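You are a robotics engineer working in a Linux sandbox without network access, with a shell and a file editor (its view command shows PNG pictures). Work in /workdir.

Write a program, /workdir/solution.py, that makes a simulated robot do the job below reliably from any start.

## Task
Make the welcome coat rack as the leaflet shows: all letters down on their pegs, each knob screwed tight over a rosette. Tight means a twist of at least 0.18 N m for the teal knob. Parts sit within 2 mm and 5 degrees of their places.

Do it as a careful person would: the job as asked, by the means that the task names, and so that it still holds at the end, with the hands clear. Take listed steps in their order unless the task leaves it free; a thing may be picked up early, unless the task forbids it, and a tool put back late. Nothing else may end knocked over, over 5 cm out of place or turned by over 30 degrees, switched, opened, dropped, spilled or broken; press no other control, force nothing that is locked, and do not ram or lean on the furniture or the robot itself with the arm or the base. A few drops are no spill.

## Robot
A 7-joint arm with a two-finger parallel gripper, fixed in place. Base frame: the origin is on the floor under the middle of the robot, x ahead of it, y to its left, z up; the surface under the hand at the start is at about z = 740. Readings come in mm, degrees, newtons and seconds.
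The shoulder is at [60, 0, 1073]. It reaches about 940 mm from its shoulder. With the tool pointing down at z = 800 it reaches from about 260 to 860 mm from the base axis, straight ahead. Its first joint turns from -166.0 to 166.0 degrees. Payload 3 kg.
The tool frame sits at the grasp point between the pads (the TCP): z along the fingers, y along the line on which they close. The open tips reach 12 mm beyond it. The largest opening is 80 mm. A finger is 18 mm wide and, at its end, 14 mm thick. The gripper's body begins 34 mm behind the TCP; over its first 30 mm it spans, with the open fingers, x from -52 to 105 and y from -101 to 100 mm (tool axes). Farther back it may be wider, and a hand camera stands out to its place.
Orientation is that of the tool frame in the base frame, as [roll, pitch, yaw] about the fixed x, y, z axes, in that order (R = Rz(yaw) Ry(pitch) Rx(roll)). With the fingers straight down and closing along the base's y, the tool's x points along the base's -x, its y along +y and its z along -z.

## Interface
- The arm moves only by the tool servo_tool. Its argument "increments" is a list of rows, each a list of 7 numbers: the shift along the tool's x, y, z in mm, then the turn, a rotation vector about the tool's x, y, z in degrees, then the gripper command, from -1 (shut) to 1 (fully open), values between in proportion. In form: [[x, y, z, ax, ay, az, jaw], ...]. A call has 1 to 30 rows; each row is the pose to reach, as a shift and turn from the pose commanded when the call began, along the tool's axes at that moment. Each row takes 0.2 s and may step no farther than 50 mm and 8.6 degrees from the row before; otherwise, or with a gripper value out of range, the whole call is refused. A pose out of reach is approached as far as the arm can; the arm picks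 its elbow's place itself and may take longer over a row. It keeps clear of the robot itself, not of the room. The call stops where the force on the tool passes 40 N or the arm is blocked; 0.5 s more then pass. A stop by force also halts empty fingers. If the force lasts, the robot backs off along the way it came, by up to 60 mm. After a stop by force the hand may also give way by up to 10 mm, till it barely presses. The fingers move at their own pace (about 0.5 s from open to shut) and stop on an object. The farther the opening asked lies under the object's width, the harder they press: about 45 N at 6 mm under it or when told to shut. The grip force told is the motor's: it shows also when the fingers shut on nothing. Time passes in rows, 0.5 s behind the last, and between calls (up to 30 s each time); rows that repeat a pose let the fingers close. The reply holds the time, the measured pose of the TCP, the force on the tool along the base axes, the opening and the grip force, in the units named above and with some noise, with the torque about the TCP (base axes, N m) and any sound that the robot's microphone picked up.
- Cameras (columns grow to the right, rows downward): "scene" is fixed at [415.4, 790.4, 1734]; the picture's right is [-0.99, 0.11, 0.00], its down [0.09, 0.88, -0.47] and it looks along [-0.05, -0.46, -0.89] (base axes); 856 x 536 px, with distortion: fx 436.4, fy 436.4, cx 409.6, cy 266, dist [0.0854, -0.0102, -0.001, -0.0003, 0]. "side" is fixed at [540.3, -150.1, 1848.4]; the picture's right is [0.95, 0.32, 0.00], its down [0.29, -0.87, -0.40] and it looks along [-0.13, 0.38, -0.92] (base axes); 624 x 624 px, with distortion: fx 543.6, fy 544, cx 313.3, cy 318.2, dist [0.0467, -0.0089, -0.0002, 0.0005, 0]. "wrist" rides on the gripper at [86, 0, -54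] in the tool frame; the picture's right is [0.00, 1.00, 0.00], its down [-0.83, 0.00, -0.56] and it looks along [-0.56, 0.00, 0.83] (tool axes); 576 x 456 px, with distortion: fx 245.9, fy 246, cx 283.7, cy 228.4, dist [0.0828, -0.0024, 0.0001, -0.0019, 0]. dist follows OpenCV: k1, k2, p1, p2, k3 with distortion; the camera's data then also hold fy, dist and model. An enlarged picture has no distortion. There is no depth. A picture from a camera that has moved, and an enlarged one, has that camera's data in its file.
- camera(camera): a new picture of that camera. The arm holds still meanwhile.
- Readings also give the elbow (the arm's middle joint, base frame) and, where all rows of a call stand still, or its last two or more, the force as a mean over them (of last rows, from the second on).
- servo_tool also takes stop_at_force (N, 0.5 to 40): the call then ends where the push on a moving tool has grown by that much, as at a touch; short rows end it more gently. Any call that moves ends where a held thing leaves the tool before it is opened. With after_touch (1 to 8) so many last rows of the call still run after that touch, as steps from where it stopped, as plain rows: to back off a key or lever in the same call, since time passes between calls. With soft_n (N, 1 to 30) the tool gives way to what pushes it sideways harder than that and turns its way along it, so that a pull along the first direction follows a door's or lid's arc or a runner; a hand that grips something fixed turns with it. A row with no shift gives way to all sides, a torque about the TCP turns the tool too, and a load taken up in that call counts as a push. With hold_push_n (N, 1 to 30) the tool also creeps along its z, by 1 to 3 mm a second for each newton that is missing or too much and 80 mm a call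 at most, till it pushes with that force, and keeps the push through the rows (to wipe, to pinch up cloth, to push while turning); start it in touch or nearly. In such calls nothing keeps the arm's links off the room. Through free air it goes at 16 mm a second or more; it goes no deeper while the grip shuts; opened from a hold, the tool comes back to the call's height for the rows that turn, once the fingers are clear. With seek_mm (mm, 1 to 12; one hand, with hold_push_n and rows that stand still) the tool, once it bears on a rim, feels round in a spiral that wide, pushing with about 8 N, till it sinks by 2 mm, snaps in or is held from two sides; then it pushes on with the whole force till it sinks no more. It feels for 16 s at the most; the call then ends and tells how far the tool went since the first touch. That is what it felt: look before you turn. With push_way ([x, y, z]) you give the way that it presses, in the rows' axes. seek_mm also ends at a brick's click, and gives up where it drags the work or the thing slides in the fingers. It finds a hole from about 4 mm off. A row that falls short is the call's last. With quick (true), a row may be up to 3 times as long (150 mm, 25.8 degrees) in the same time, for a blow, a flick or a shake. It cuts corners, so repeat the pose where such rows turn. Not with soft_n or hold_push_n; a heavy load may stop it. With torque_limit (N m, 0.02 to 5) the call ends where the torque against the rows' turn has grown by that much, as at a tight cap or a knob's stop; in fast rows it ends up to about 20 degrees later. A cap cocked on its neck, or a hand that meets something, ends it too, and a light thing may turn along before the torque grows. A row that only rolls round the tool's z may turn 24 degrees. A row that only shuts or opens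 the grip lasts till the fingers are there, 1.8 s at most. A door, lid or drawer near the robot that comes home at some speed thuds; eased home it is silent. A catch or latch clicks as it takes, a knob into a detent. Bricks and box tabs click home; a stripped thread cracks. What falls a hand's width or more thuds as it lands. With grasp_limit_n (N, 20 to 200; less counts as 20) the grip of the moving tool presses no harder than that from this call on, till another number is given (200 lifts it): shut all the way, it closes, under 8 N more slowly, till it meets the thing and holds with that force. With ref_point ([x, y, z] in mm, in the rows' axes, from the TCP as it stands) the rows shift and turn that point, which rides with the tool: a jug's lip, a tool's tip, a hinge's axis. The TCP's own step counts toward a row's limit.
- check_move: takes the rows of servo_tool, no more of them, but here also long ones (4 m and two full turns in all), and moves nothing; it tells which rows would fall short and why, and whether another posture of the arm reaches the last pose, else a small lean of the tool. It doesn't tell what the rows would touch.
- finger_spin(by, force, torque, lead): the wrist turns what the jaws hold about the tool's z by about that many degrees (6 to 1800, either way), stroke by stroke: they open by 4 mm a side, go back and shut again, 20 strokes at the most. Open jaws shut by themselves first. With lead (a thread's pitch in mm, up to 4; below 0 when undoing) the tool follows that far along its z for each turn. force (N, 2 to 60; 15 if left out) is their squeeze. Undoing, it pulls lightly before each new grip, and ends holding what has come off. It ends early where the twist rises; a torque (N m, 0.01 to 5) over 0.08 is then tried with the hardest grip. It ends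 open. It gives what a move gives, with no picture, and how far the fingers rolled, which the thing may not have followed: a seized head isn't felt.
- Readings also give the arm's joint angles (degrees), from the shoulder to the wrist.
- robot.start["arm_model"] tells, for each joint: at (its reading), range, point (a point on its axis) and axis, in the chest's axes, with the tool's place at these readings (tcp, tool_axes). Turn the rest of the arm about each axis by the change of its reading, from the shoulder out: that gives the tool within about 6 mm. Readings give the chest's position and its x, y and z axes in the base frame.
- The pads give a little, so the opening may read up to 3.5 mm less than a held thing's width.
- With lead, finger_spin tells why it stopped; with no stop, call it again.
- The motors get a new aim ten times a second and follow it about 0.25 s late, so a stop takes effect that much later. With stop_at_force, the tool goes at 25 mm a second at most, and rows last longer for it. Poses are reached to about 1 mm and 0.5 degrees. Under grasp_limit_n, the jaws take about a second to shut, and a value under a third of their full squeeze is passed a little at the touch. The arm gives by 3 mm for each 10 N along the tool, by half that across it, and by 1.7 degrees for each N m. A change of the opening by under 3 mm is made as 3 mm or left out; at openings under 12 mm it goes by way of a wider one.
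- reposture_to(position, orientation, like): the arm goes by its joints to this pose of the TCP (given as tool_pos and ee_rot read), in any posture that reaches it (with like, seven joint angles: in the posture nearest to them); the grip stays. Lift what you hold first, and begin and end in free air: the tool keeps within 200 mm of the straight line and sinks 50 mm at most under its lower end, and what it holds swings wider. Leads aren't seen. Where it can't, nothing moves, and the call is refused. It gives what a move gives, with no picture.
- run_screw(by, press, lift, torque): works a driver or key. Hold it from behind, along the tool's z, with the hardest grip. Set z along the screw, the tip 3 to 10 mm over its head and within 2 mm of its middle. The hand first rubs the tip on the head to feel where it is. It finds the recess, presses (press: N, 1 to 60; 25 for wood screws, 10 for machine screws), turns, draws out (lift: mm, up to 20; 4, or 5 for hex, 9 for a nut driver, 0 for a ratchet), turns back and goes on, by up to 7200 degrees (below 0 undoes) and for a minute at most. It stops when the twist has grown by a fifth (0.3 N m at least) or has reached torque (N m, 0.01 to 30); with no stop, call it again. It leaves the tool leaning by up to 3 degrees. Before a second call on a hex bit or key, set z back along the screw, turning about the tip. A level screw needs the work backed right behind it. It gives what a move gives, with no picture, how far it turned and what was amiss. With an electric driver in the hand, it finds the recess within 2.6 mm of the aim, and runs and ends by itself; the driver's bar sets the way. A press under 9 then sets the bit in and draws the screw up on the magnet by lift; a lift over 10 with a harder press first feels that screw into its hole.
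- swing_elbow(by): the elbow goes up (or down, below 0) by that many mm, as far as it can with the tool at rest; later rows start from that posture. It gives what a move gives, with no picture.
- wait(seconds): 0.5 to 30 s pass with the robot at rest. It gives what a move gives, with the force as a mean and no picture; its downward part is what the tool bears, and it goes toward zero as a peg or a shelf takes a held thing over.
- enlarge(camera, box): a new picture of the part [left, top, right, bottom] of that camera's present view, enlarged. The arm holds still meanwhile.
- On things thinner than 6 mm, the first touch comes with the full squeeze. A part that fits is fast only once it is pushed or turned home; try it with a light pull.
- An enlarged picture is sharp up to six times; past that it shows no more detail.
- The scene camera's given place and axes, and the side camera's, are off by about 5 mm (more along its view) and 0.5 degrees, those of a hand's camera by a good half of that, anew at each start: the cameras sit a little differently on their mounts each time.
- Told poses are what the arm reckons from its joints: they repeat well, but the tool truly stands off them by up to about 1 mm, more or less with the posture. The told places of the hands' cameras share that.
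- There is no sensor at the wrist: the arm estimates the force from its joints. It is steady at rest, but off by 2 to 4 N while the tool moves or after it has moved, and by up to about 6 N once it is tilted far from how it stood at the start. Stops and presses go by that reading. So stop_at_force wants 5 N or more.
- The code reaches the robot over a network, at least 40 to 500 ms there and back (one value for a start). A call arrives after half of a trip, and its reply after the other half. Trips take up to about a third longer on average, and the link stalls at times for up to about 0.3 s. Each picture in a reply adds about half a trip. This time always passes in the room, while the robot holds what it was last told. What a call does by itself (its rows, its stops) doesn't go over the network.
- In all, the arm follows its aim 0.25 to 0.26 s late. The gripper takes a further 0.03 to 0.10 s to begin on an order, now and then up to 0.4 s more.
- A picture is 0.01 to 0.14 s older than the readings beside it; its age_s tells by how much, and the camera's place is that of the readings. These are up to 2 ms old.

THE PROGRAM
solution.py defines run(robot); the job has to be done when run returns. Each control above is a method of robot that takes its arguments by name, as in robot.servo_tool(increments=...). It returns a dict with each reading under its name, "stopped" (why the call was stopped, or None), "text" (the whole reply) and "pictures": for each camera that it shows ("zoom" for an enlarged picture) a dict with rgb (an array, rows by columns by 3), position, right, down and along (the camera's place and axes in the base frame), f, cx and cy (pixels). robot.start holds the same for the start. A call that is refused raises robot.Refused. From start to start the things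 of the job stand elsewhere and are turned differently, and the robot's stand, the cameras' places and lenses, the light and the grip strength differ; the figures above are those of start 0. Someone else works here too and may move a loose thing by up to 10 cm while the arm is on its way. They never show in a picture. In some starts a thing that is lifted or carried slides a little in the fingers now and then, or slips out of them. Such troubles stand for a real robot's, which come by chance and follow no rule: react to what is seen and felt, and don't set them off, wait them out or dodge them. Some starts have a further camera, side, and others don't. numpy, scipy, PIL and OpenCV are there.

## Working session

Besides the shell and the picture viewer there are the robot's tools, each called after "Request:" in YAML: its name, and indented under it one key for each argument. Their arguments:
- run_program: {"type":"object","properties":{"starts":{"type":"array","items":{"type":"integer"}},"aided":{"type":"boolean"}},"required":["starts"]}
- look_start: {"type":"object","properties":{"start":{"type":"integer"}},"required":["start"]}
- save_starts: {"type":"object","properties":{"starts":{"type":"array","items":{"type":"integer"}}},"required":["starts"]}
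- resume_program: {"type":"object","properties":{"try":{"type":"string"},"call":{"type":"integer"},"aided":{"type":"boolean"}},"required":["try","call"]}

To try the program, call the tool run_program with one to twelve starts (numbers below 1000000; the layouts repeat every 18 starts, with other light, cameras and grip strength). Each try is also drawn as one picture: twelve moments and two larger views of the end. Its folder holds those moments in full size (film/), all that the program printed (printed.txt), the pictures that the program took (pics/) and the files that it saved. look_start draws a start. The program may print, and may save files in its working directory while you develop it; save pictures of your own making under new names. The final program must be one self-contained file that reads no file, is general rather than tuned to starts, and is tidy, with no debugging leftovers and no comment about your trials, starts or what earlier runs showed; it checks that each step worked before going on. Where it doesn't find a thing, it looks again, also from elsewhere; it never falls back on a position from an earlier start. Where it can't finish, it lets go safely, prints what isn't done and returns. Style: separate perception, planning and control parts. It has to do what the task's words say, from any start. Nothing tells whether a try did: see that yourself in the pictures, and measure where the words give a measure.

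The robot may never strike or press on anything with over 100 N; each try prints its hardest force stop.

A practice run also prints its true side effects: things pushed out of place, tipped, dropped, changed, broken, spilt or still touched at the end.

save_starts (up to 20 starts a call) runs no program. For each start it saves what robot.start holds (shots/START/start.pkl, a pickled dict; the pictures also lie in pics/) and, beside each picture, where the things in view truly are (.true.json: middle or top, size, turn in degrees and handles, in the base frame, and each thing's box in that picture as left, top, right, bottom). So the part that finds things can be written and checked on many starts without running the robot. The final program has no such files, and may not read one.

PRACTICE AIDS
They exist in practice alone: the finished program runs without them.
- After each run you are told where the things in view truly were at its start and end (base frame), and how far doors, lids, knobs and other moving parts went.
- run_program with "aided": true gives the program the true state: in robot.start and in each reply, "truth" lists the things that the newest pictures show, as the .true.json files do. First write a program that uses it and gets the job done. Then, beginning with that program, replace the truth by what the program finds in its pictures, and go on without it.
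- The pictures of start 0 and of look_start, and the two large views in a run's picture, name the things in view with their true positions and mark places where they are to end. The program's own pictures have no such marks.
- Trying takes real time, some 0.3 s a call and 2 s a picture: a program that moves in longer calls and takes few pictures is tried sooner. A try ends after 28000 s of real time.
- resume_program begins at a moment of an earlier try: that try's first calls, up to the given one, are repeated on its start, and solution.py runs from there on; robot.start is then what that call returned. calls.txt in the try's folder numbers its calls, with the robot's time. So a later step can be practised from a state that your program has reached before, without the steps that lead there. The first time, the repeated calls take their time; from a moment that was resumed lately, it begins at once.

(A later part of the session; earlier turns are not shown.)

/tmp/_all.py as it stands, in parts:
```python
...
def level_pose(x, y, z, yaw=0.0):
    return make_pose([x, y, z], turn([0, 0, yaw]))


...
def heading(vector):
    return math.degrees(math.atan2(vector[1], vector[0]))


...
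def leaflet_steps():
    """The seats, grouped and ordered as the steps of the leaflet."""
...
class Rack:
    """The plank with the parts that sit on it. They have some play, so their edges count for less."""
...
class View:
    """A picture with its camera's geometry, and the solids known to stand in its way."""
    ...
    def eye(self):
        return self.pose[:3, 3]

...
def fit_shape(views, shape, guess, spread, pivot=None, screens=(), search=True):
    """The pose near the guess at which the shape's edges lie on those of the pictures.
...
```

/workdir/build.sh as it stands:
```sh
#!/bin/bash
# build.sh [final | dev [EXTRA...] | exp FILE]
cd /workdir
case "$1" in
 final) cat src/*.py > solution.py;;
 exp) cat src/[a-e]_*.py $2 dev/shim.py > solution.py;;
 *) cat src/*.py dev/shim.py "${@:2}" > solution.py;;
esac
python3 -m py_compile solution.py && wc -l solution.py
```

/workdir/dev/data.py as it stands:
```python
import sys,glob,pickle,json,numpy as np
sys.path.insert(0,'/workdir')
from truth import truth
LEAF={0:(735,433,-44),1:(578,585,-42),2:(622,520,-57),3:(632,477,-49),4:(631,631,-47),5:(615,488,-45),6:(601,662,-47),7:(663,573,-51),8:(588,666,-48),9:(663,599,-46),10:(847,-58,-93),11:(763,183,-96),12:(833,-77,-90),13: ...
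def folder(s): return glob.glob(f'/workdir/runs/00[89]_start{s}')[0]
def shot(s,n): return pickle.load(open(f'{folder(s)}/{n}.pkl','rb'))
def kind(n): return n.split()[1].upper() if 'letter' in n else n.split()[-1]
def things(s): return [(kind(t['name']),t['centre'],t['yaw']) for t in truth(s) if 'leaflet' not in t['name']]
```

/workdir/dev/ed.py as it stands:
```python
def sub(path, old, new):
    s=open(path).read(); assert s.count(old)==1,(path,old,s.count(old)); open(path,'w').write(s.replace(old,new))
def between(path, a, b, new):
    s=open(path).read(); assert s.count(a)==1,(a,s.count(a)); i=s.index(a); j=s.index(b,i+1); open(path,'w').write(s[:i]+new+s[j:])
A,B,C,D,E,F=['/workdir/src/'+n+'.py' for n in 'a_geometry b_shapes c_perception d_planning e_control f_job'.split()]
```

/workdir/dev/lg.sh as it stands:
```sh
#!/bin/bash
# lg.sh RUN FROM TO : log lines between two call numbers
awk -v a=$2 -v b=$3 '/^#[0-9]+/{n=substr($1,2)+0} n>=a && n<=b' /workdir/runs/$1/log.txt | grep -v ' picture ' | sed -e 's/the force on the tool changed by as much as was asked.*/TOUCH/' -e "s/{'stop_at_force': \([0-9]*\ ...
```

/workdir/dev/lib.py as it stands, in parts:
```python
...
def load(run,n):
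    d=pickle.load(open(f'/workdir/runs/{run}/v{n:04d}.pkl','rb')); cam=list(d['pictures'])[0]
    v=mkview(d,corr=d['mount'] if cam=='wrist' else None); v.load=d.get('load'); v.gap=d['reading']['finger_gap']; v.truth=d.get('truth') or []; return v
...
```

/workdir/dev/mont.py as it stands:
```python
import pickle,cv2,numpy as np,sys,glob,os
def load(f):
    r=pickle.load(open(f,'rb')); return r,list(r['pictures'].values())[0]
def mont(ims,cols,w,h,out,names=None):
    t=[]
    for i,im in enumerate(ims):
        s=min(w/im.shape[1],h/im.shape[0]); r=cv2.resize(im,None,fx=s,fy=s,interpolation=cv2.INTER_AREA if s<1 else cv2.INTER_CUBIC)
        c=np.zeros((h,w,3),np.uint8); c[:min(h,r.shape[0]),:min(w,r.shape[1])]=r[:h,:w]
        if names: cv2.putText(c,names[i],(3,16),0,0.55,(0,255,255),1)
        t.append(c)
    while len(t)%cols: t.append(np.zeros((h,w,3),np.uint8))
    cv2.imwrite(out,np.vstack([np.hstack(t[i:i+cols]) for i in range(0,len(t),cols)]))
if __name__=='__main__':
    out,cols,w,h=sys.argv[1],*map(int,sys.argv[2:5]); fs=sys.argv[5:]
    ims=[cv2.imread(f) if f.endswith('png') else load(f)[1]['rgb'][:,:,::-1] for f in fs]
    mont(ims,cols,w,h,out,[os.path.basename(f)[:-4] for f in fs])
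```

Request:
run_program:
  starts: [100,101,102,103,104,105,106,107,108]

```text
start 100: the program ran to its end; ended at 1185 s after 381 calls; force stops 0; side effects: none; picture: runs/026_start100/film.png
truly, at the start (base frame, mm): blue plank middle [557.0, -68.0, 761.0], turned -90.0 degrees; wooden w letter middle [693.0, 243.0, 748.0], turned 154.0 degrees; wooden e letter middle [466.0, 361.0, 748.0], turned -8.0 degrees; wooden l letter middle [481.0, 245.0, 748.0], turned 133.0 degrees; wooden c letter middle [793.0, 353.0, 748.0], turned -6.0 degrees; wooden o letter middle [837.0, 217.0, 748.0], turned 107.0 degrees; wooden m letter middle [412.0, -26.0, 748.0], turned -130.0 degrees; wooden e letter middle [557.0, 330.0, 748.0], turned 27.0 degrees; gilt rosette middle [539.0, -365.0, 745.0], turned -62.0 degrees; gilt rosette middle [392.0, -128.0, 745.0], turned 98.0 degrees; gilt rosette middle [456.0, -359.0, 745.0], turned 45.0 degrees; teal knob middle [429.0, -268.0, 758.0], turned 116.0 degrees; teal knob middle [698.0, -151.0, 758.0], turned -18.0 degrees; teal knob middle [699.0, -370.0, 758.0], turned -166.0 degrees
truly, at the end (base frame, mm): blue plank middle [556.0, -69.0, 761.0], turned -90.0 degrees; wooden w letter middle [592.0, 100.0, 770.0], turned -90.0 degrees; wooden e letter middle [592.0, 34.0, 770.0], turned -90.0 degrees; wooden l letter middle [592.0, -14.0, 770.0], turned -90.0 degrees; wooden c letter middle [592.0, -67.0, 770.0], turned -90.0 degrees; wooden o letter middle [592.0, -126.0, 770.0], turned 90.0 degrees; wooden m letter middle [592.0, -193.0, 770.0], turned -90.0 degrees; wooden e letter middle [591.0, -253.0, 770.0], turned -90.0 degrees; gilt rosette middle [516.0, 75.0, 767.0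], turned -120.0 degrees; gilt rosette middle [515.0, -214.0, 767.0], turned 90.0 degrees; gilt rosette middle [515.0, -69.0, 767.0], turned 60.0 degrees; teal knob middle [516.0, -69.0, 790.0], turned 145.0 degrees; teal knob middle [515.0, -214.0, 790.0], turned -20.0 degrees; teal knob middle [516.0, 76.0, 790.0], turned -147.0 degrees; coat rack leaflet middle [847.0, -58.0, 873.0], turned -93.0 degrees
The coat rack is finished.

start 101: the program ran to its end; ended at 1207 s after 345 calls; force stops 1, the hardest at 40 N; side effects: none; picture: runs/026_start101/film.png
truly, at the start (base frame, mm): blue plank middle [535.0, 85.0, 761.0], turned -89.0 degrees; wooden w letter middle [499.0, 466.0, 748.0], turned 29.0 degrees; wooden e letter middle [340.0, 417.0, 748.0], turned -3.0 degrees; wooden l letter middle [377.0, 584.0, 748.0], turned 95.0 degrees; wooden c letter middle [595.0, 524.0, 748.0], turned -20.0 degrees; wooden o letter middle [463.0, 565.0, 748.0], turned 69.0 degrees; wooden m letter middle [380.0, 146.0, 748.0], turned 35.0 degrees; wooden e letter middle [369.0, 260.0, 748.0], turned 109.0 degrees; gilt rosette middle [472.0, -226.0, 745.0], turned 80.0 degrees; gilt rosette middle [367.0, -211.0, 745.0], turned 154.0 degrees; gilt rosette middle [392.0, -16.0, 745.0], turned 128.0 degrees; teal knob middle [560.0, -250.0, 758.0], turned 136.0 degrees; teal knob middle [749.0, -240.0, 758.0], turned -52.0 degrees; teal knob middle [780.0, -106.0, 758.0], turned 55.0 degrees
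truly, at the end (base frame, mm): blue plank middle [534.0, 84.0, 761.0], turned -89.0 degrees; wooden w letter middle [567.0, 253.0, 770.0], turned -89.0 degrees; wooden e letter middle [573.0, -99.0, 770.0], turned -89.0 degrees; wooden l letter middle [569.0, 140.0, 770.0], turned -89.0 degrees; wooden c letter middle [570.0, 87.0, 770.0], turned -89.0 degrees; wooden o letter middle [571.0, 28.0, 770.0], turned 91.0 degrees; wooden m letter middle [572.0, -39.0, 770.0], turned -89.0 degrees; wooden e letter middle [569.0, 188.0, 770.0], turned -89.0 degrees; gilt rosette middle [495.0, -62.0, 767.0], turned 91.0 degrees; gilt rosette middle [492.0, 228.0, 767.0], turned -90.0 degrees; gilt rosette middle [494.0, 83.0, 767.0], turned 151.0 degrees; teal knob middle [494.0, 84.0, 790.0], turned -171.0 degrees; teal knob middle [492.0, 229.0, 790.0], turned -32.0 degrees; teal knob middle [496.0, -61.0, 790.0], turned -46.0 degrees; coat rack leaflet middle [763.0, 183.0, 873.0], turned -96.0 degrees
The coat rack is finished.

start 102: the program ran to its end; ended at 1267 s after 373 calls; force stops 0; side effects: none; picture: runs/026_start102/film.png
truly, at the start (base frame, mm): blue plank middle [550.0, 0.0, 761.0], turned -90.0 degrees; wooden w letter middle [780.0, 419.0, 748.0], turned -58.0 degrees; wooden e letter middle [496.0, 383.0, 748.0], turned -104.0 degrees; wooden l letter middle [476.0, 287.0, 748.0], turned -30.0 degrees; wooden c letter middle [590.0, 405.0, 748.0], turned -177.0 degrees; wooden o letter middle [619.0, 314.0, 748.0], turned -116.0 degrees; wooden m letter middle [406.0, 182.0, 748.0], turned 151.0 degrees; wooden e letter middle [840.0, 204.0, 748.0], turned -124.0 degrees; gilt rosette middle [685.0, -173.0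, 745.0], turned 51.0 degrees; gilt rosette middle [449.0, -324.0, 745.0], turned 143.0 degrees; gilt rosette middle [544.0, -341.0, 745.0], turned 172.0 degrees; teal knob middle [587.0, -439.0, 758.0], turned -89.0 degrees; teal knob middle [613.0, -369.0, 758.0], turned 138.0 degrees; teal knob middle [720.0, -416.0, 758.0], turned -90.0 degrees; coat rack leaflet middle [833.0, -77.0, 873.0], turned -90.0 degrees
truly, at the end (base frame, mm): blue plank middle [548.0, 0.0, 761.0], turned -90.0 degrees; wooden w letter middle [585.0, 168.0, 770.0], turned -90.0 degrees; wooden e letter middle [584.0, 103.0, 770.0], turned -90.0 degrees; wooden l letter middle [584.0, 55.0, 770.0], turned -90.0 degrees; wooden c letter middle [584.0, 2.0, 770.0], turned -90.0 degrees; wooden o letter middle [584.0, -57.0, 770.0], turned -90.0 degrees; wooden m letter middle [583.0, -124.0, 770.0], turned -90.0 degrees; wooden e letter middle [583.0, -184.0, 770.0], turned -90.0 degrees; gilt rosette middle [507.0, 0.0, 767.0], turned 60.0 degrees; gilt rosette middle [508.0, 145.0, 767.0], turned 89.0 degrees; gilt rosette middle [507.0, -145.0, 767.0], turned -150.0 degrees; teal knob middle [507.0, -145.0, 790.0], turned -38.0 degrees; teal knob middle [508.0, 145.0, 790.0], turned 174.0 degrees; teal knob middle [508.0, 0.0, 790.0], turned -38.0 degrees; coat rack leaflet middle [833.0, -77.0, 873.0], turned -90.0 degrees
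The coat rack is finished.

start 103: the program ran to its end; ended at 1197 s after 354 calls; force stops 0; side effects: none; picture: runs/026_start103/film.png
truly, at the start (base frame, mm): blue plank middle [418.0, 364.0, 761.0], turned -45.0 degrees; wooden w letter middle [385.0, 758.0, 748.0], turned 106.0 degrees; wooden e letter middle [112.0, 457.0, 748.0], turned -100.0 degrees; wooden l letter middle [169.0, 528.0, 748.0], turned 105.0 degrees; wooden c letter middle [179.0, 797.0, 748.0], turned 14.0 degrees; wooden o letter middle [207.0, 659.0, 748.0], turned -78.0 degrees; wooden m letter middle [262.0, 334.0, 748.0], turned 44.0 degrees; wooden e letter middle [257.0, 761.0, 748.0], turned 120.0 degrees; gilt rosette middle [794.0, 201.0, 745.0], turned -100.0 degrees; gilt rosette middle [765.0, 354.0, 745.0], turned 57.0 degrees; gilt rosette middle [348.0, 232.0, 745.0], turned -80.0 degrees; teal knob middle [587.0, 63.0, 758.0], turned 6.0 degrees; teal knob middle [666.0, 133.0, 758.0], turned -20.0 degrees; teal knob middle [434.0, 121.0, 758.0], turned -72.0 degrees
truly, at the end (base frame, mm): blue plank middle [417.0, 363.0, 761.0], turned -45.0 degrees; wooden w letter middle [322.0, 507.0, 770.0], turned -45.0 degrees; wooden e letter middle [369.0, 461.0, 770.0], turned -45.0 degrees; wooden l letter middle [403.0, 427.0, 770.0], turned -45.0 degrees; wooden c letter middle [441.0, 390.0, 770.0], turned -44.0 degrees; wooden o letter middle [482.0, 349.0, 770.0], turned -45.0 degrees; wooden m letter middle [529.0, 302.0, 770.0], turned -45.0 degrees; wooden e letter middle [572.0, 259.0, 770.0], turned -45.0 degrees; gilt rosette middle [285.0, 436.0, 767.0], turned 15.0 degrees; gilt rosette middle [492.0, 232.0, 767.0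], turned 165.0 degrees; gilt rosette middle [388.0, 335.0, 767.0], turned -76.0 degrees; teal knob middle [285.0, 437.0, 790.0], turned 61.0 degrees; teal knob middle [491.0, 232.0, 790.0], turned -13.0 degrees; teal knob middle [388.0, 334.0, 790.0], turned -76.0 degrees; coat rack leaflet middle [598.0, 565.0, 873.0], turned -43.0 degrees
The coat rack is finished.

start 104: the program ran to its end; ended at 1118 s after 340 calls; force stops 0; side effects: none; picture: runs/026_start104/film.png
truly, at the start (base frame, mm): blue plank middle [530.0, 247.0, 761.0], turned -45.0 degrees; wooden w letter middle [336.0, 536.0, 748.0], turned 30.0 degrees; wooden e letter middle [302.0, 293.0, 748.0], turned -151.0 degrees; wooden l letter middle [409.0, 677.0, 748.0], turned -45.0 degrees; wooden c letter middle [477.0, 589.0, 748.0], turned 45.0 degrees; wooden o letter middle [180.0, 472.0, 748.0], turned -107.0 degrees; wooden m letter middle [217.0, 368.0, 748.0], turned 41.0 degrees; wooden e letter middle [301.0, 447.0, 748.0], turned -152.0 degrees; gilt rosette middle [561.0, 24.0, 745.0], turned -100.0 degrees; gilt rosette middle [791.0, 105.0, 745.0], turned 28.0 degrees; gilt rosette middle [604.0, 366.0, 745.0], turned -2.0 degrees; teal knob middle [670.0, -32.0, 758.0], turned 6.0 degrees; teal knob middle [696.0, -125.0, 758.0], turned 48.0 degrees; teal knob middle [722.0, 266.0, 758.0], turned -86.0 degrees
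truly, at the end (base frame, mm): blue plank middle [529.0, 246.0, 761.0], turned -45.0 degrees; wooden w letter middle [435.0, 390.0, 770.0], turned -45.0 degrees; wooden e letter middle [481.0, 344.0, 770.0], turned -45.0 degrees; wooden l letter middle [516.0, 310.0, 770.0], turned -45.0 degrees; wooden c letter middle [553.0, 273.0, 770.0], turned -45.0 degrees; wooden o letter middle [594.0, 231.0, 770.0], turned 135.0 degrees; wooden m letter middle [642.0, 184.0, 770.0], turned -45.0 degrees; wooden e letter middle [684.0, 141.0, 770.0], turned -45.0 degrees; gilt rosette middle [602.0, 115.0, 767.0], turned -105.0 degrees; gilt rosette middle [398.0, 320.0, 767.0], turned -45.0 degrees; gilt rosette middle [500.0, 217.0, 767.0], turned -15.0 degrees; teal knob middle [398.0, 320.0, 790.0], turned 61.0 degrees; teal knob middle [603.0, 115.0, 790.0], turned 61.0 degrees; teal knob middle [500.0, 218.0, 790.0], turned -102.0 degrees; coat rack leaflet middle [795.0, 401.0, 873.0], turned -45.0 degrees
The coat rack is finished.

start 105: the program ran to its end; ended at 1187 s after 379 calls; force stops 0; side effects: none; picture: runs/026_start105/film.png
truly, at the start (base frame, mm): blue plank middle [410.0, 395.0, 761.0], turned -42.0 degrees; wooden w letter middle [236.0, 657.0, 748.0], turned 103.0 degrees; wooden e letter middle [54.0, 497.0, 748.0], turned -136.0 degrees; wooden l letter middle [140.0, 577.0, 748.0], turned -95.0 degrees; wooden c letter middle [361.0, 827.0, 748.0], turned 133.0 degrees; wooden o letter middle [54.0, 633.0, 748.0], turned -41.0 degrees; wooden m letter middle [323.0, 735.0, 748.0], turned -136.0 degrees; wooden e letter middle [140.0, 717.0, 748.0], turned 130.0 degrees; gilt rosette middle [611.0,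 128.0, 745.0], turned 8.0 degrees; gilt rosette middle [736.0, 158.0, 745.0], turned 63.0 degrees; gilt rosette middle [455.0, 126.0, 745.0], turned -152.0 degrees; teal knob middle [596.0, 33.0, 758.0], turned -87.0 degrees; teal knob middle [507.0, 56.0, 758.0], turned 126.0 degrees; teal knob middle [787.0, 234.0, 758.0], turned 26.0 degrees
truly, at the end (base frame, mm): blue plank middle [407.0, 391.0, 761.0], turned -42.0 degrees; wooden w letter middle [306.0, 530.0, 770.0], turned -42.0 degrees; wooden e letter middle [355.0, 487.0, 770.0], turned -42.0 degrees; wooden l letter middle [391.0, 455.0, 770.0], turned -42.0 degrees; wooden c letter middle [430.0, 420.0, 770.0], turned -42.0 degrees; wooden o letter middle [474.0, 380.0, 770.0], turned -42.0 degrees; wooden m letter middle [523.0, 336.0, 770.0], turned -42.0 degrees; wooden e letter middle [568.0, 296.0, 770.0], turned -42.0 degrees; gilt rosette middle [381.0, 361.0, 767.0], turned 48.0 degrees; gilt rosette middle [489.0, 264.0, 767.0], turned 108.0 degrees; gilt rosette middle [273.0, 458.0, 767.0], turned -41.0 degrees; teal knob middle [381.0, 361.0, 790.0], turned -37.0 degrees; teal knob middle [273.0, 458.0, 790.0], turned 179.0 degrees; teal knob middle [489.0, 265.0, 790.0], turned 55.0 degrees; coat rack leaflet middle [584.0, 559.0, 873.0], turned -46.0 degrees
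The coat rack is finished.

start 106: the program ran to its end; ended at 1151 s after 360 calls; force stops 0; side effects: none; picture: runs/026_start106/film.png
truly, at the start (base frame, mm): blue plank middle [470.0, 374.0, 761.0], turned -40.0 degrees; wooden w letter middle [287.0, 633.0, 748.0], turned 122.0 degrees; wooden e letter middle [193.0, 536.0, 748.0], turned 147.0 degrees; wooden l letter middle [99.0, 565.0, 748.0], turned 89.0 degrees; wooden c letter middle [231.0, 732.0, 748.0], turned -9.0 degrees; wooden o letter middle [46.0, 631.0, 748.0], turned -37.0 degrees; wooden m letter middle [285.0, 808.0, 748.0], turned -127.0 degrees; wooden e letter middle [422.0, 760.0, 748.0], turned 9.0 degrees; gilt rosette middle [677.0, -8.0, 745.0], turned -19.0 degrees; gilt rosette middle [660.0, 84.0, 745.0], turned 120.0 degrees; gilt rosette middle [808.0, 258.0, 745.0], turned -146.0 degrees; teal knob middle [456.0, 163.0, 758.0], turned 174.0 degrees; teal knob middle [775.0, 339.0, 758.0], turned 3.0 degrees; teal knob middle [767.0, 101.0, 758.0], turned 51.0 degrees; coat rack leaflet middle [605.0, 552.0, 873.0], turned -47.0 degrees
truly, at the end (base frame, mm): blue plank middle [470.0, 372.0, 761.0], turned -40.0 degrees; wooden w letter middle [364.0, 509.0, 770.0], turned -40.0 degrees; wooden e letter middle [414.0, 467.0, 770.0], turned -40.0 degrees; wooden l letter middle [451.0, 436.0, 770.0], turned -40.0 degrees; wooden c letter middle [491.0, 402.0, 770.0], turned -40.0 degrees; wooden o letter middle [537.0, 364.0, 770.0], turned -40.0 degrees; wooden m letter middle [588.0, 321.0, 770.0], turned -40.0 degrees; wooden e letter middle [634.0, 282.0, 770.0], turned -40.0 degrees; gilt rosette middle [444.0, 341.0, 767.0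], turned 50.0 degrees; gilt rosette middle [333.0, 435.0, 767.0], turned -130.0 degrees; gilt rosette middle [556.0, 248.0, 767.0], turned -130.0 degrees; teal knob middle [333.0, 435.0, 790.0], turned -163.0 degrees; teal knob middle [555.0, 249.0, 790.0], turned -119.0 degrees; teal knob middle [444.0, 342.0, 790.0], turned 108.0 degrees; coat rack leaflet middle [605.0, 552.0, 873.0], turned -47.0 degrees
The coat rack is finished.

start 107: the program ran to its end; ended at 1144 s after 380 calls; force stops 0; side effects: none; picture: runs/026_start107/film.png
truly, at the start (base frame, mm): blue plank middle [460.0, 389.0, 761.0], turned -45.0 degrees; wooden w letter middle [367.0, 709.0, 748.0], turned -42.0 degrees; wooden e letter middle [64.0, 577.0, 748.0], turned 162.0 degrees; wooden l letter middle [228.0, 591.0, 748.0], turned -173.0 degrees; wooden c letter middle [454.0, 598.0, 748.0], turned 37.0 degrees; wooden o letter middle [153.0, 511.0, 748.0], turned 13.0 degrees; wooden m letter middle [271.0, 379.0, 748.0], turned 74.0 degrees; wooden e letter middle [113.0, 665.0, 748.0], turned 129.0 degrees; gilt rosette middle [384.0, 278.0, 745.0], turned -1.0 degrees; gilt rosette middle [694.0, 229.0, 745.0], turned 146.0 degrees; gilt rosette middle [902.0, 194.0, 745.0], turned 115.0 degrees; teal knob middle [483.0, 173.0, 758.0], turned 36.0 degrees; teal knob middle [799.0, 241.0, 758.0], turned -114.0 degrees; teal knob middle [744.0, 73.0, 758.0], turned 151.0 degrees
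truly, at the end (base frame, mm): blue plank middle [471.0, 400.0, 761.0], turned -42.0 degrees; wooden w letter middle [371.0, 540.0, 770.0], turned -42.0 degrees; wooden e letter middle [418.0, 496.0, 770.0], turned -43.0 degrees; wooden l letter middle [455.0, 463.0, 770.0], turned -42.0 degrees; wooden c letter middle [493.0, 428.0, 770.0], turned -42.0 degrees; wooden o letter middle [537.0, 388.0, 770.0], turned -42.0 degrees; wooden m letter middle [586.0, 343.0, 770.0], turned -42.0 degrees; wooden e letter middle [630.0, 303.0, 770.0], turned -42.0 degrees; gilt rosette middle [444.0, 370.0, 767.0], turned -15.0 degrees; gilt rosette middle [336.0, 467.0, 767.0], turned -102.0 degrees; gilt rosette middle [551.0, 272.0, 767.0], turned -12.0 degrees; teal knob middle [336.0, 468.0, 790.0], turned 61.0 degrees; teal knob middle [444.0, 370.0, 790.0], turned -100.0 degrees; teal knob middle [551.0, 272.0, 790.0], turned -159.0 degrees; coat rack leaflet middle [723.0, 536.0, 873.0], turned -44.0 degrees
The coat rack is finished.

start 108: the program ran to its end; ended at 1109 s after 368 calls; force stops 0; side effects: none; picture: runs/026_start108/film.png
truly, at the start (base frame, mm): blue plank middle [539.0, 233.0, 761.0], turned -46.0 degrees; wooden w letter middle [303.0, 451.0, 748.0], turned -145.0 degrees; wooden e letter middle [268.0, 285.0, 748.0], turned -66.0 degrees; wooden l letter middle [145.0, 416.0, 748.0], turned 177.0 degrees; wooden c letter middle [487.0, 605.0, 748.0], turned -171.0 degrees; wooden o letter middle [191.0, 491.0, 748.0], turned -34.0 degrees; wooden m letter middle [468.0, 733.0, 748.0], turned -65.0 degrees; wooden e letter middle [313.0, 619.0, 748.0], turned -48.0 degrees; gilt rosette middle [573.0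, 7.0, 745.0], turned -103.0 degrees; gilt rosette middle [804.0, 66.0, 745.0], turned 119.0 degrees; gilt rosette middle [632.0, -79.0, 745.0], turned 172.0 degrees; teal knob middle [883.0, 38.0, 758.0], turned 143.0 degrees; teal knob middle [695.0, -12.0, 758.0], turned -174.0 degrees; teal knob middle [876.0, -37.0, 758.0], turned 138.0 degrees
truly, at the end (base frame, mm): blue plank middle [535.0, 229.0, 761.0], turned -46.0 degrees; wooden w letter middle [443.0, 375.0, 770.0], turned -46.0 degrees; wooden e letter middle [489.0, 328.0, 770.0], turned -46.0 degrees; wooden l letter middle [522.0, 294.0, 770.0], turned -46.0 degrees; wooden c letter middle [559.0, 256.0, 770.0], turned -45.0 degrees; wooden o letter middle [600.0, 214.0, 770.0], turned -45.0 degrees; wooden m letter middle [647.0, 165.0, 770.0], turned -46.0 degrees; wooden e letter middle [689.0, 123.0, 770.0], turned -46.0 degrees; gilt rosette middle [607.0, 97.0, 767.0], turned -106.0 degrees; gilt rosette middle [506.0, 200.0, 767.0], turned 134.0 degrees; gilt rosette middle [405.0, 304.0, 767.0], turned 134.0 degrees; teal knob middle [506.0, 201.0, 790.0], turned 10.0 degrees; teal knob middle [405.0, 305.0, 790.0], turned -154.0 degrees; teal knob middle [607.0, 97.0, 790.0], turned 176.0 degrees; coat rack leaflet middle [735.0, 432.0, 873.0], turned -44.0 degrees
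The coat rack is finished.
```

View /workdir/runs/026_start107/film.png

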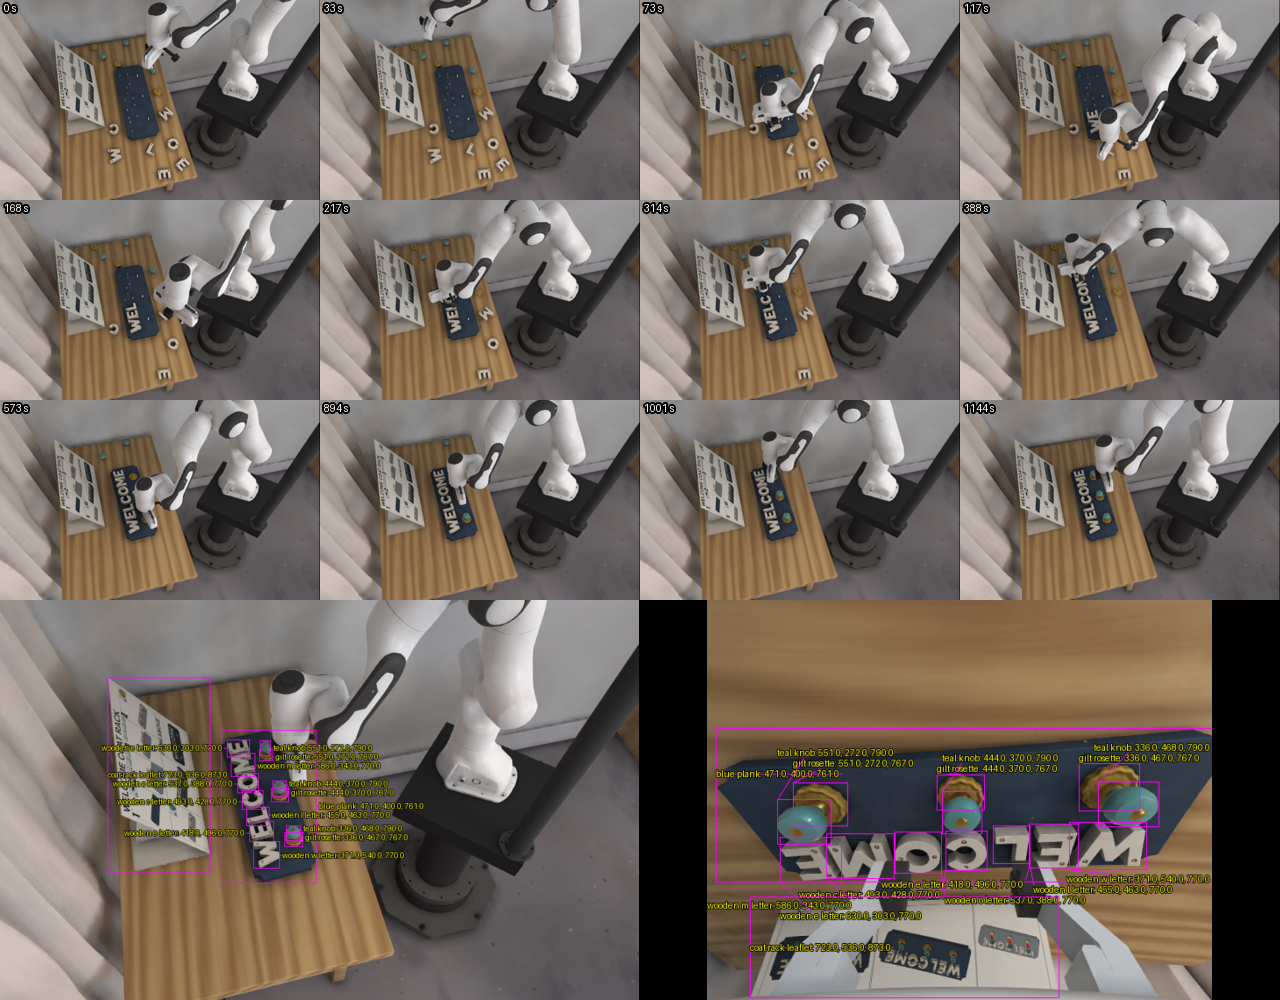

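```bash
cd /workdir && cp solution.py dev/final_v1.py && ls runs/026_start101 && awk '{print $4}' runs/026_start101/calls.txt | uniq -c | tail -32 | awk '{printf "%s×%s ", $2, $1}'; ./build.sh dev
```

```text
calls.txt
film
film.png
pics
printed.txt
solution.py
servo_tool×6 camera×1 servo_tool×2 finger_spin×1 servo_tool×4 finger_spin×1 servo_tool×3 finger_spin×1 servo_tool×2 finger_spin×2 servo_tool×2 camera×1 servo_tool×3 camera×1 servo_tool×6 camera×1 servo_tool×10 camera×1 servo_tool×6 camera×1 servo_tool×3 finger_spin×1 servo_tool×2 finger_spin×1 servo_tool×2 finger_spin×1 servo_tool×4 finger_spin×2 servo_tool×2 camera×1 servo_tool×2 reposture_to×1 1958 solution.py
```

Request:
run_program:
  starts: [101,107]
  aided: true

```text
start 101: the program ran to its end; ended at 1164 s after 320 calls; force stops 0; side effects: none; picture: runs/027_start101/film.png
truly, at the start (base frame, mm): blue plank middle [535.0, 85.0, 761.0], turned -89.0 degrees; wooden w letter middle [499.0, 466.0, 748.0], turned 29.0 degrees; wooden e letter middle [340.0, 417.0, 748.0], turned -3.0 degrees; wooden l letter middle [377.0, 584.0, 748.0], turned 95.0 degrees; wooden c letter middle [595.0, 524.0, 748.0], turned -20.0 degrees; wooden o letter middle [463.0, 565.0, 748.0], turned 69.0 degrees; wooden m letter middle [380.0, 146.0, 748.0], turned 35.0 degrees; wooden e letter middle [369.0, 260.0, 748.0], turned 109.0 degrees; gilt rosette middle [472.0, -226.0, 745.0], turned 80.0 degrees; gilt rosette middle [367.0, -211.0, 745.0], turned 154.0 degrees; gilt rosette middle [392.0, -16.0, 745.0], turned 128.0 degrees; teal knob middle [560.0, -250.0, 758.0], turned 136.0 degrees; teal knob middle [749.0, -240.0, 758.0], turned -52.0 degrees; teal knob middle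 [780.0, -106.0, 758.0], turned 55.0 degrees
truly, at the end (base frame, mm): blue plank middle [534.0, 86.0, 761.0], turned -89.0 degrees; wooden w letter middle [568.0, 255.0, 770.0], turned -89.0 degrees; wooden e letter middle [569.0, 190.0, 770.0], turned -89.0 degrees; wooden l letter middle [569.0, 141.0, 770.0], turned -89.0 degrees; wooden c letter middle [570.0, 89.0, 770.0], turned -89.0 degrees; wooden o letter middle [571.0, 30.0, 770.0], turned 91.0 degrees; wooden m letter middle [572.0, -37.0, 770.0], turned -89.0 degrees; wooden e letter middle [572.0, -97.0, 770.0], turned -89.0 degrees; gilt rosette middle [496.0, -60.0, 767.0], turned 91.0 degrees; gilt rosette middle [491.0, 230.0, 767.0], turned -90.0 degrees; gilt rosette middle [493.0, 85.0, 767.0], turned 151.0 degrees; teal knob middle [494.0, 85.0, 790.0], turned -170.0 degrees; teal knob middle [492.0, 230.0, 790.0], turned -29.0 degrees; teal knob middle [496.0, -60.0, 790.0], turned -55.0 degrees; coat rack leaflet middle [763.0, 183.0, 873.0], turned -96.0 degrees
The coat rack is finished.

start 107: the program ran to its end; ended at 1153 s after 372 calls; force stops 0; side effects: none; picture: runs/027_start107/film.png
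truly, at the start (base frame, mm): blue plank middle [460.0, 389.0, 761.0], turned -45.0 degrees; wooden w letter middle [367.0, 709.0, 748.0], turned -42.0 degrees; wooden e letter middle [64.0, 577.0, 748.0], turned 162.0 degrees; wooden l letter middle [228.0, 591.0, 748.0], turned -173.0 degrees; wooden c letter middle [454.0, 598.0, 748.0], turned 37.0 degrees; wooden o letter middle [153.0, 511.0, 748.0], turned 13.0 degrees; wooden m letter middle [271.0, 379.0, 748.0], turned 74.0 degrees; wooden e letter middle [113.0, 665.0, 748.0], turned 129.0 degrees; gilt rosette middle [384.0, 278.0, 745.0], turned -1.0 degrees; gilt rosette middle [694.0, 229.0, 745.0], turned 146.0 degrees; gilt rosette middle [902.0, 194.0, 745.0], turned 115.0 degrees; teal knob middle [483.0, 173.0, 758.0], turned 36.0 degrees; teal knob middle [799.0, 241.0, 758.0], turned -114.0 degrees; teal knob middle [744.0, 73.0, 758.0], turned 151.0 degrees
truly, at the end (base frame, mm): blue plank middle [457.0, 387.0, 761.0], turned -45.0 degrees; wooden w letter middle [363.0, 532.0, 770.0], turned -45.0 degrees; wooden e letter middle [409.0, 486.0, 770.0], turned -45.0 degrees; wooden l letter middle [444.0, 452.0, 770.0], turned -45.0 degrees; wooden c letter middle [481.0, 415.0, 770.0], turned -45.0 degrees; wooden o letter middle [522.0, 373.0, 770.0], turned -45.0 degrees; wooden m letter middle [570.0, 326.0, 770.0], turned -45.0 degrees; wooden e letter middle [612.0, 283.0, 770.0], turned -45.0 degrees; gilt rosette middle [429.0, 359.0, 767.0], turned -15.0 degrees; gilt rosette middle [326.0, 462.0, 767.0], turned -105.0 degrees; gilt rosette middle [531.0, 257.0, 767.0], turned 135.0 degrees; teal knob middle [326.0, 462.0, 790.0], turned 55.0 degrees; teal knob middle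 [531.0, 256.0, 790.0], turned -96.0 degrees; teal knob middle [428.0, 359.0, 790.0], turned -162.0 degrees; coat rack leaflet middle [723.0, 536.0, 873.0], turned -44.0 degrees
#333 carry_out: the knob is not down in its place
The coat rack is finished.
```

```bash
cd /workdir && dev/lg.sh 027_start107 316 336 230 | sed -e "s/{'by': \([0-9]*\) 'lead': 1.0 'torque': \([0-9.]*\)}/by\1/" ; ls runs/026_start107/pics | head -4; ls runs/026_start107/pics | grep -c png; for s in 101 107; do awk '{printf "%s ", ($4=="servo_tool")?"s":($4=="camera")?"C"$1"@"int($2):($4=="reposture_to")?"R":"SPIN"}' runs/026_start$s/calls.txt | sed 's/s s /ss/g; s/s s/ss/g' | cut -c1-1500; echo; done
```

```text
#316 t864.4 n4  [532.2 258.3 813.3] [-179.8 0.2 -144.2] F [-1.9 0.0 -0.2] gap 35.0 j [31 24 -2 129 2 26 -8]
#317 t867.1 n12 f10 [531.5 258.2 806.1] [-179.9 0.1 -144.3] F [-1.4 -0.4 0.5] gap 35.0 j [31 25 -2 129 2 25 -8] stopped in row 11: TOUCH
>> screw_tight 
#318 t919.1 finge n0 by720 [530.5 257.3 803.2] [-179.7 0.3 -145.2] F [-2.0 0.1 -0.2] gap 54.1 j [34 26 -4 130 4 25 -9] fingers rolled: 720.0 strokes: 6
#319 t920.1 n2  [532.0 258.6 802.3] [179.8 -0.2 -145.2] F [-1.6 -0.9 -0.1] gap 54.1 j [33 26 -4 129 4 26 -9]
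#320 t921.2 n3  [531.7 257.9 802.8] [-179.7 0.3 -145.2] F [-1.4 0.3 -0.7] gap 54.1 j [34 26 -4 129 4 25 -9]
#321 t922.4 n3  [531.9 258.4 802.6] [179.8 -0.2 -145.2] F [-2.2 0.5 0.7] gap 54.1 j [33 26 -4 129 4 26 -9]
#322 t973.3 finge n0 by720 [530.3 257.3 800.1] [179.0 0.2 -145.7] F [-2.2 0.0 -1.0] gap 54.1 j [32 26 -3 129 6 25 -10] fingers rolled: 720.0 strokes: 6
#323 t974.3 n2  [532.4 259.0 802.4] [-180.0 0.1 -145.7] F [-2.3 -0.1 -0.1] gap 54.1 j [33 26 -4 129 4 25 -8]
#324 t975.5 n3  [531.6 258.5 802.9] [-180.0 -0.3 -145.7] F [-1.4 -0.5 -1.0] gap 54.1 j [33 26 -4 129 4 26 -8]
#325 t1026.4 finge n0 by720 [529.8 256.9 801.1] [179.5 -0.6 -145.9] F [-1.1 0.3 -0.2] gap 54.1 j [23 26 5 129 -4 26 -2] fingers rolled: 720.0 strokes: 6
#326 t1027.4 n2  [532.3 258.5 802.0] [180.0 -0.1 -145.9] F [-2.5 0.5 0.5] gap 54.1 j [23 26 5 129 -5 26 -2]
#327 t1028.5 n3  [531.3 257.9 802.9] [180.0 -0.1 -145.9] F [-3.7 0.3 -0.4] gap 54.1 j [23 26 5 129 -5 26 -2]
#328 t1029.7 n3  [531.7 258.4 802.8] [180.0 -0.1 -145.9] F [-3.3 -0.3 -0.8] gap 54.1 j [23 26 5 129 -5 26 -2]
#329 t1041.6 finge n0 by720 [532.1 258.4 802.6] [179.9 -0.1 -149.4] F [-1.4 0.1 1.0] gap 53.8 j [24 26 4 129 -4 26 1] fingers rolled: 1.0 strokes: 2 stopped: the twist at the wrist rose to the torq
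#330 t1053.3 finge n0 by90 [532.4 258.4 802.5] [179.9 -0.1 -150.9] F [0.3 -1.6 0.2] gap 53.8 j [24 26 4 129 -4 25 2] fingers rolled: 1.0 strokes: 2 stopped: the twist at the wrist rose to the torqu
#331 t1054.7 n3  [532.4 258.4 802.5] [179.9 -0.1 -150.9] F [0.2 -1.6 0.1] gap 47.9 j [24 26 4 129 -4 25 2]
#332 t1056.3 n5  [532.0 258.7 844.1] [179.9 0.0 -150.9] F [-1.9 -0.4 1.4] gap 47.9 j [24 20 5 130 -3 30 2]
   fit plank 0.77/383 [ 0.22 -1.78  1.75  0.25  0.96  0.41] at [456.39 387.88 764.57]
   fit knob 0.93/170 [-2.07  0.13  0.63 -0.16  0.05  1.1 ] at [529.78 257.86 772.92]
!! SETBACK the knob is not down in its place
>> recover 
>> park 
#334 t1057.8 n3  [532.4 258.2 900.3] [179.9 0.0 -150.9] F [-1.0 0.2 -0.7] gap 47.9 j [23 13 6 130 -2 38 1]
#335 t1059.4 n5  [400.0 330.7 900.2] [-179.9 -0.3 -135.4] F [-0.5 0.1 1.8] gap 47.9 j [30 4 14 142 -2 34 1]
#336 t1060.6 repos n0  [400.9 330.1 899.9] [180.0 0.0 -135.9] F [-1.7 -0.5 2.9] gap 47.9 j [39 4 5 142 -1 33 0]
000_scene.json
000_scene.png
000_side.json
000_side.png
73
s R C3@4 C4@4 R C6@8 s C8@12 s C10@14 s C12@18 s C14@25 R C16@29 R C18@33 R C20@36 R C22@38 R C24@41 R C26@43 R ssC30@71 sssssss C38@86 ssssC43@96 ssC46@102 ssC49@106 ssC52@113 ssC55@119 ssR R C60@138 R C62@141 R C64@144 R C66@146 R C68@149 R C70@151 R ssC74@173 sssssss C82@191 ssssssssC91@207 ssC94@215 ssssssssC103@234 sssssss C111@246 ssC114@252 sssssss C122@268 sssssss C130@282 ssC133@290 sssssss C141@308 sssssss C149@322 ssC152@328 sssssss C160@344 ssssC165@354 ssC168@359 sssssss C176@376 sssss C182@388 ssC185@392 ssssssC192@406 sssssss C200@422 ssC203@427 ssssssC210@439 sssssss C218@455 ssC221@459 ssssssC228@472 ssssC233@483 ssC236@488 ssssssssC245@506 ssSPIN ssssSPIN s SPIN ssssSPIN SPIN ssC264@710 sss C268@718 ssssssC275@732 ssSPIN ssssSPIN sss SPIN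 ssSPIN SPIN ssC294@937 sss C298@947 ssssssC305@957 ssssssssssC316@983 ssssssC323@996 sss SPIN ssSPIN ssSPIN ssssSPIN SPIN ssC342@1201 ssR 

s R C3@3 C4@3 R C6@5 s C8@8 s C10@10 s C12@13 s C14@19 R C16@22 R C18@26 R C20@28 R C22@30 R C24@33 R C26@34 R sss C31@60 sssssss C39@71 sssssss C47@83 sss C51@88 ssssssssC60@104 ssssC65@113 ssC68@117 sssssss C76@132 ssssssC83@143 ssC86@148 ssssssssR R C97@164 R C99@167 R C101@170 R C103@172 R C105@175 R C107@177 R ssC111@198 sssssss C119@211 ssssC124@219 ssC127@223 ssssssssC136@239 sss C140@247 sssssss R R C150@263 R C152@267 R C154@270 R C156@271 R C158@273 R C160@276 R ssC164@300 ssssssssC173@314 sssss C179@324 ssC182@329 sssssss C190@343 sssss C196@352 ssC199@359 ssssssssC208@376 sssssss C216@389 ssC219@391 ssssssC226@404 sssssss C234@417 ssC237@420 ssssssC244@430 ssssssC251@443 ssC254@451 ssssssC261@461 sssssss C269@474 ssssssC276@486 sssss C282@497 sss C286@501 sssssss C294@514 sssss SPIN sss SPIN s SPIN sss SPIN SPIN ssC314@710 ssC317@715 ssssssC324@727 sssss SPIN ssSPIN ssSPIN ssssSPIN SPIN ssC345@926 ssC348@931 ssssssC355@942 sssss SPIN s SPIN ssssSPIN ssssSPIN SPIN ssC377@1139 ssR 
```

```bash
cd /workdir/dev && cat > t_pics.py <<'E'
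import sys,glob,cv2,json,numpy as np
from mont import mont
run=sys.argv[1]; calls=[l.split() for l in open(f'/workdir/runs/{run}/calls.txt')]
cams=[int(c[0]) for c in calls if c[-1]=='camera']
fs=[f for f in sorted(glob.glob(f'/workdir/runs/{run}/pics/*.png')) if '/000_' not in f]
print(len(cams),len(fs),fs[:2])
ims=[]
for n in map(int,sys.argv[2:]):
    f=fs[cams.index(n)]; im=cv2.imread(f); cv2.putText(im,f'#{n}',(5,30),0,1,(0,255,255),2); ims.append(im)
mont(ims,3,432,342,'/tmp/m.png')
E
python3 t_pics.py 026_start107 83 86 97 136 140 150; sed -n '86,97p;140,150p' ../runs/026_start107/calls.txt | awk '{printf "%s:%s ", $1,$2}'
```

```text
70 70 ['/workdir/runs/026_start107/pics/003_wrist.png', '/workdir/runs/026_start107/pics/004_scene.png']
86:148.6 87:149.8 88:152.2 89:153.6 90:155.0 91:156.6 92:158.2 93:159.4 94:161.6 95:162.8 96:164.2 97:164.3 140:247.0 141:248.3 142:251.1 143:253.1 144:254.5 145:256.0 146:257.5 147:259.9 148:262.1 149:263.6 150:263.7 
```

View /tmp/m.png

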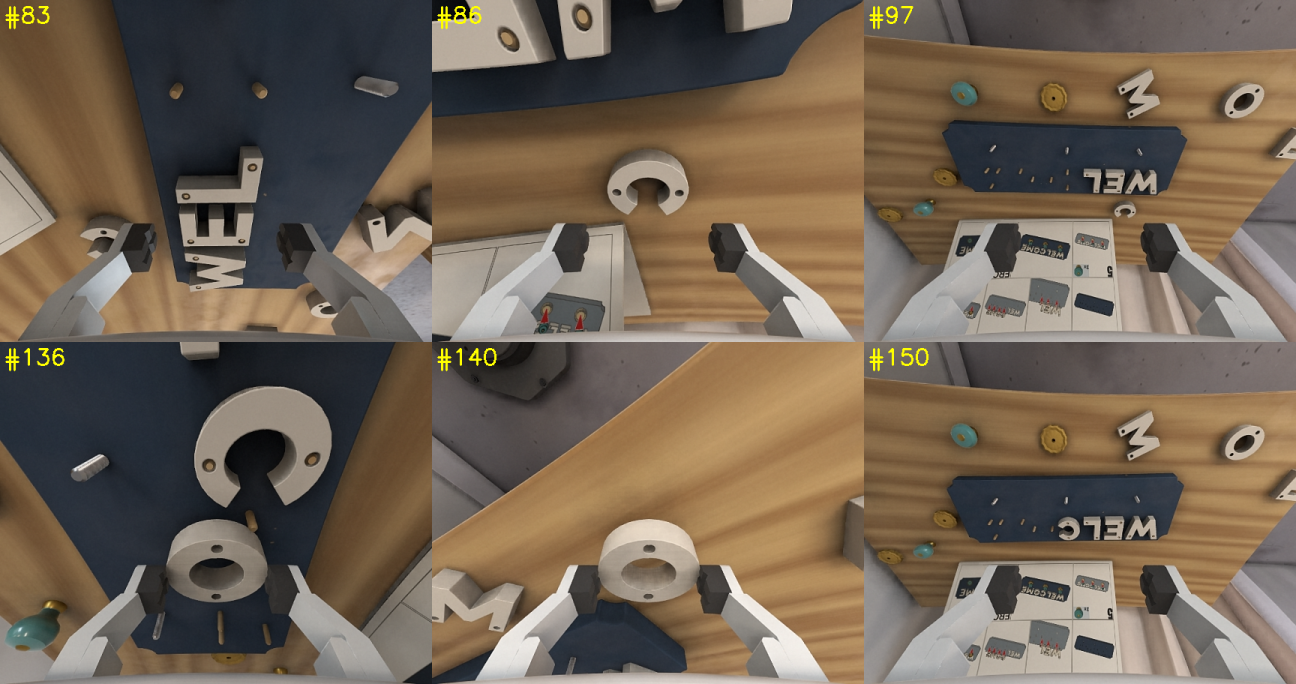

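```bash
cd /workdir/dev && cat > t_when.py <<'E'
from lib import *
import json
from PIL import Image
run=sys.argv[1]; ims=[]
cands={'old':level_pose(460,389,762,-45),'new':level_pose(473,402,762,-42)}
seats=[s for st in leaflet_steps() for s in st]
for n in map(int,sys.argv[2:]):
    f=f'/workdir/runs/{run}/pics/{n:03d}_wrist'; p=json.load(open(f+'.json')); p['rgb']=np.array(Image.open(f+'.png').convert('RGB'))
    v=View(p); v.rgb=p['rgb']; out=[]
    for k,g in cands.items():
        ft=fit_shape([v],Rack(seats[:3]),g,np.array([3,3,1.5,.2,.2,.6])); out.append(f'{k} {ft.support:.2f}/{ft.edge_count} {ft.pose[:2,3].round()} {heading(ft.pose[:3,0]):.1f}')
    print(n,'eye',v.eye.round(),*out,sep=' | ')
E
python3 t_when.py 026_start107 97 111 119 124 127 136 150; python3 t_pics.py 026_start107 119 124 127 >/dev/null; sed -n '119,137p' ../runs/026_start107/calls.txt | awk '{printf "%s:%s ", $1,$2}'
```

```text
119:211.1 120:212.2 121:216.7 122:217.9 123:219.5 124:219.8 125:222.6 126:223.6 127:223.7 128:225.3 129:227.7 130:229.1 131:230.7 132:231.9 133:233.3 134:237.1 135:239.1 136:239.2 137:240.9 Traceback (most recent call last):
  File "/workdir/dev/t_when.py", line 8, in <module>
    f=f'/workdir/runs/{run}/pics/{n:03d}_wrist'; p=json.load(open(f+'.json')); p['rgb']=np.array(Image.open(f+'.png').convert('RGB'))
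                                                             ~~~~^^^^^^^^^^^
FileNotFoundError: [Errno 2] No such file or directory: '/workdir/runs/026_start107/pics/097_wrist.json'
```

View /tmp/m.png

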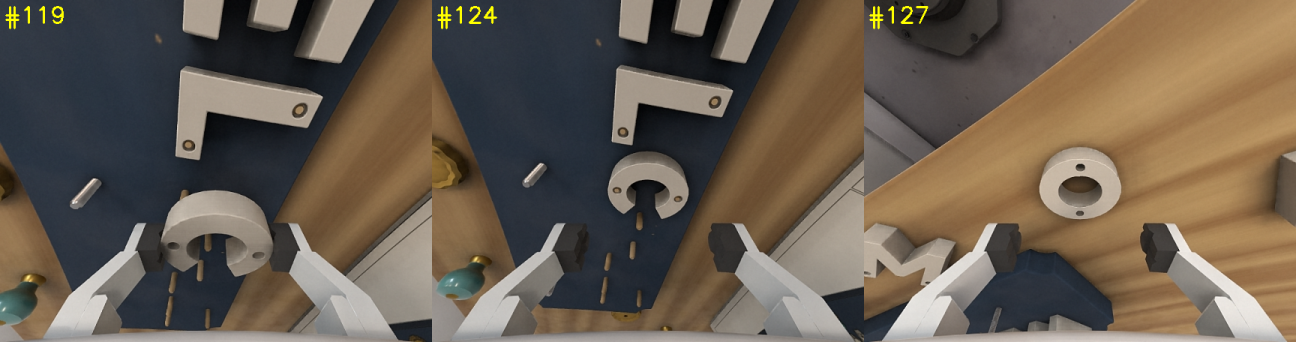

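```bash
cd /workdir/dev && python3 - <<'E'
from ed import *
sub('t_when.py',"f=f'/workdir/runs/{run}/pics/{n:03d}_wrist'","f=fs[cams.index(n)][:-4]")
sub('t_when.py',"cands={","cams=[int(l.split()[0]) for l in open(f'/workdir/runs/{run}/calls.txt') if l.split()[-1]=='camera']; fs=[f for f in sorted(glob.glob(f'/workdir/runs/{run}/pics/*.png')) if '/000_' not in f]\ncands={")
E
ls ../runs/026_start107/pics | sed -n '30,36p' | tr '\n' ' '; ls ../runs/026_start107/pics/*.json | wc -l; python3 t_when.py 026_start107 97 119 124 127 136 140 150
```

```text
029_wrist.png 031_wrist.json 031_wrist.png 037_wrist.json 037_wrist.png 047_wrist.json 047_wrist.png 73
97 | eye | [ 296.  249. 1099.] | old 0.92/569 [458. 390.] -44.7 | new 0.37/569 [462. 393.] -42.5
119 | eye | [415. 463. 854.] | old 0.75/375 [461. 392.] -44.8 | new 0.35/376 [464. 393.] -43.7
124 | eye | [415. 466. 873.] | old 0.81/381 [461. 392.] -44.8 | new 0.35/383 [463. 393.] -43.5
127 | eye | [ 71. 492. 851.] | old 0.69/140 [461. 392.] -45.1 | new 0.49/140 [468. 397.] -42.6
136 | eye | [466. 438. 854.] | old 0.23/282 [454. 380.] -45.6 | new 0.73/291 [475. 405.] -42.2
140 | eye | [ 70. 491. 851.] | old 0.46/122 [467. 400.] -44.7 | new 0.66/125 [475. 405.] -42.5
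150 | eye | [ 296.  250. 1099.] | old 0.72/568 [471. 403.] -42.4 | new 0.89/569 [471. 404.] -42.1
```

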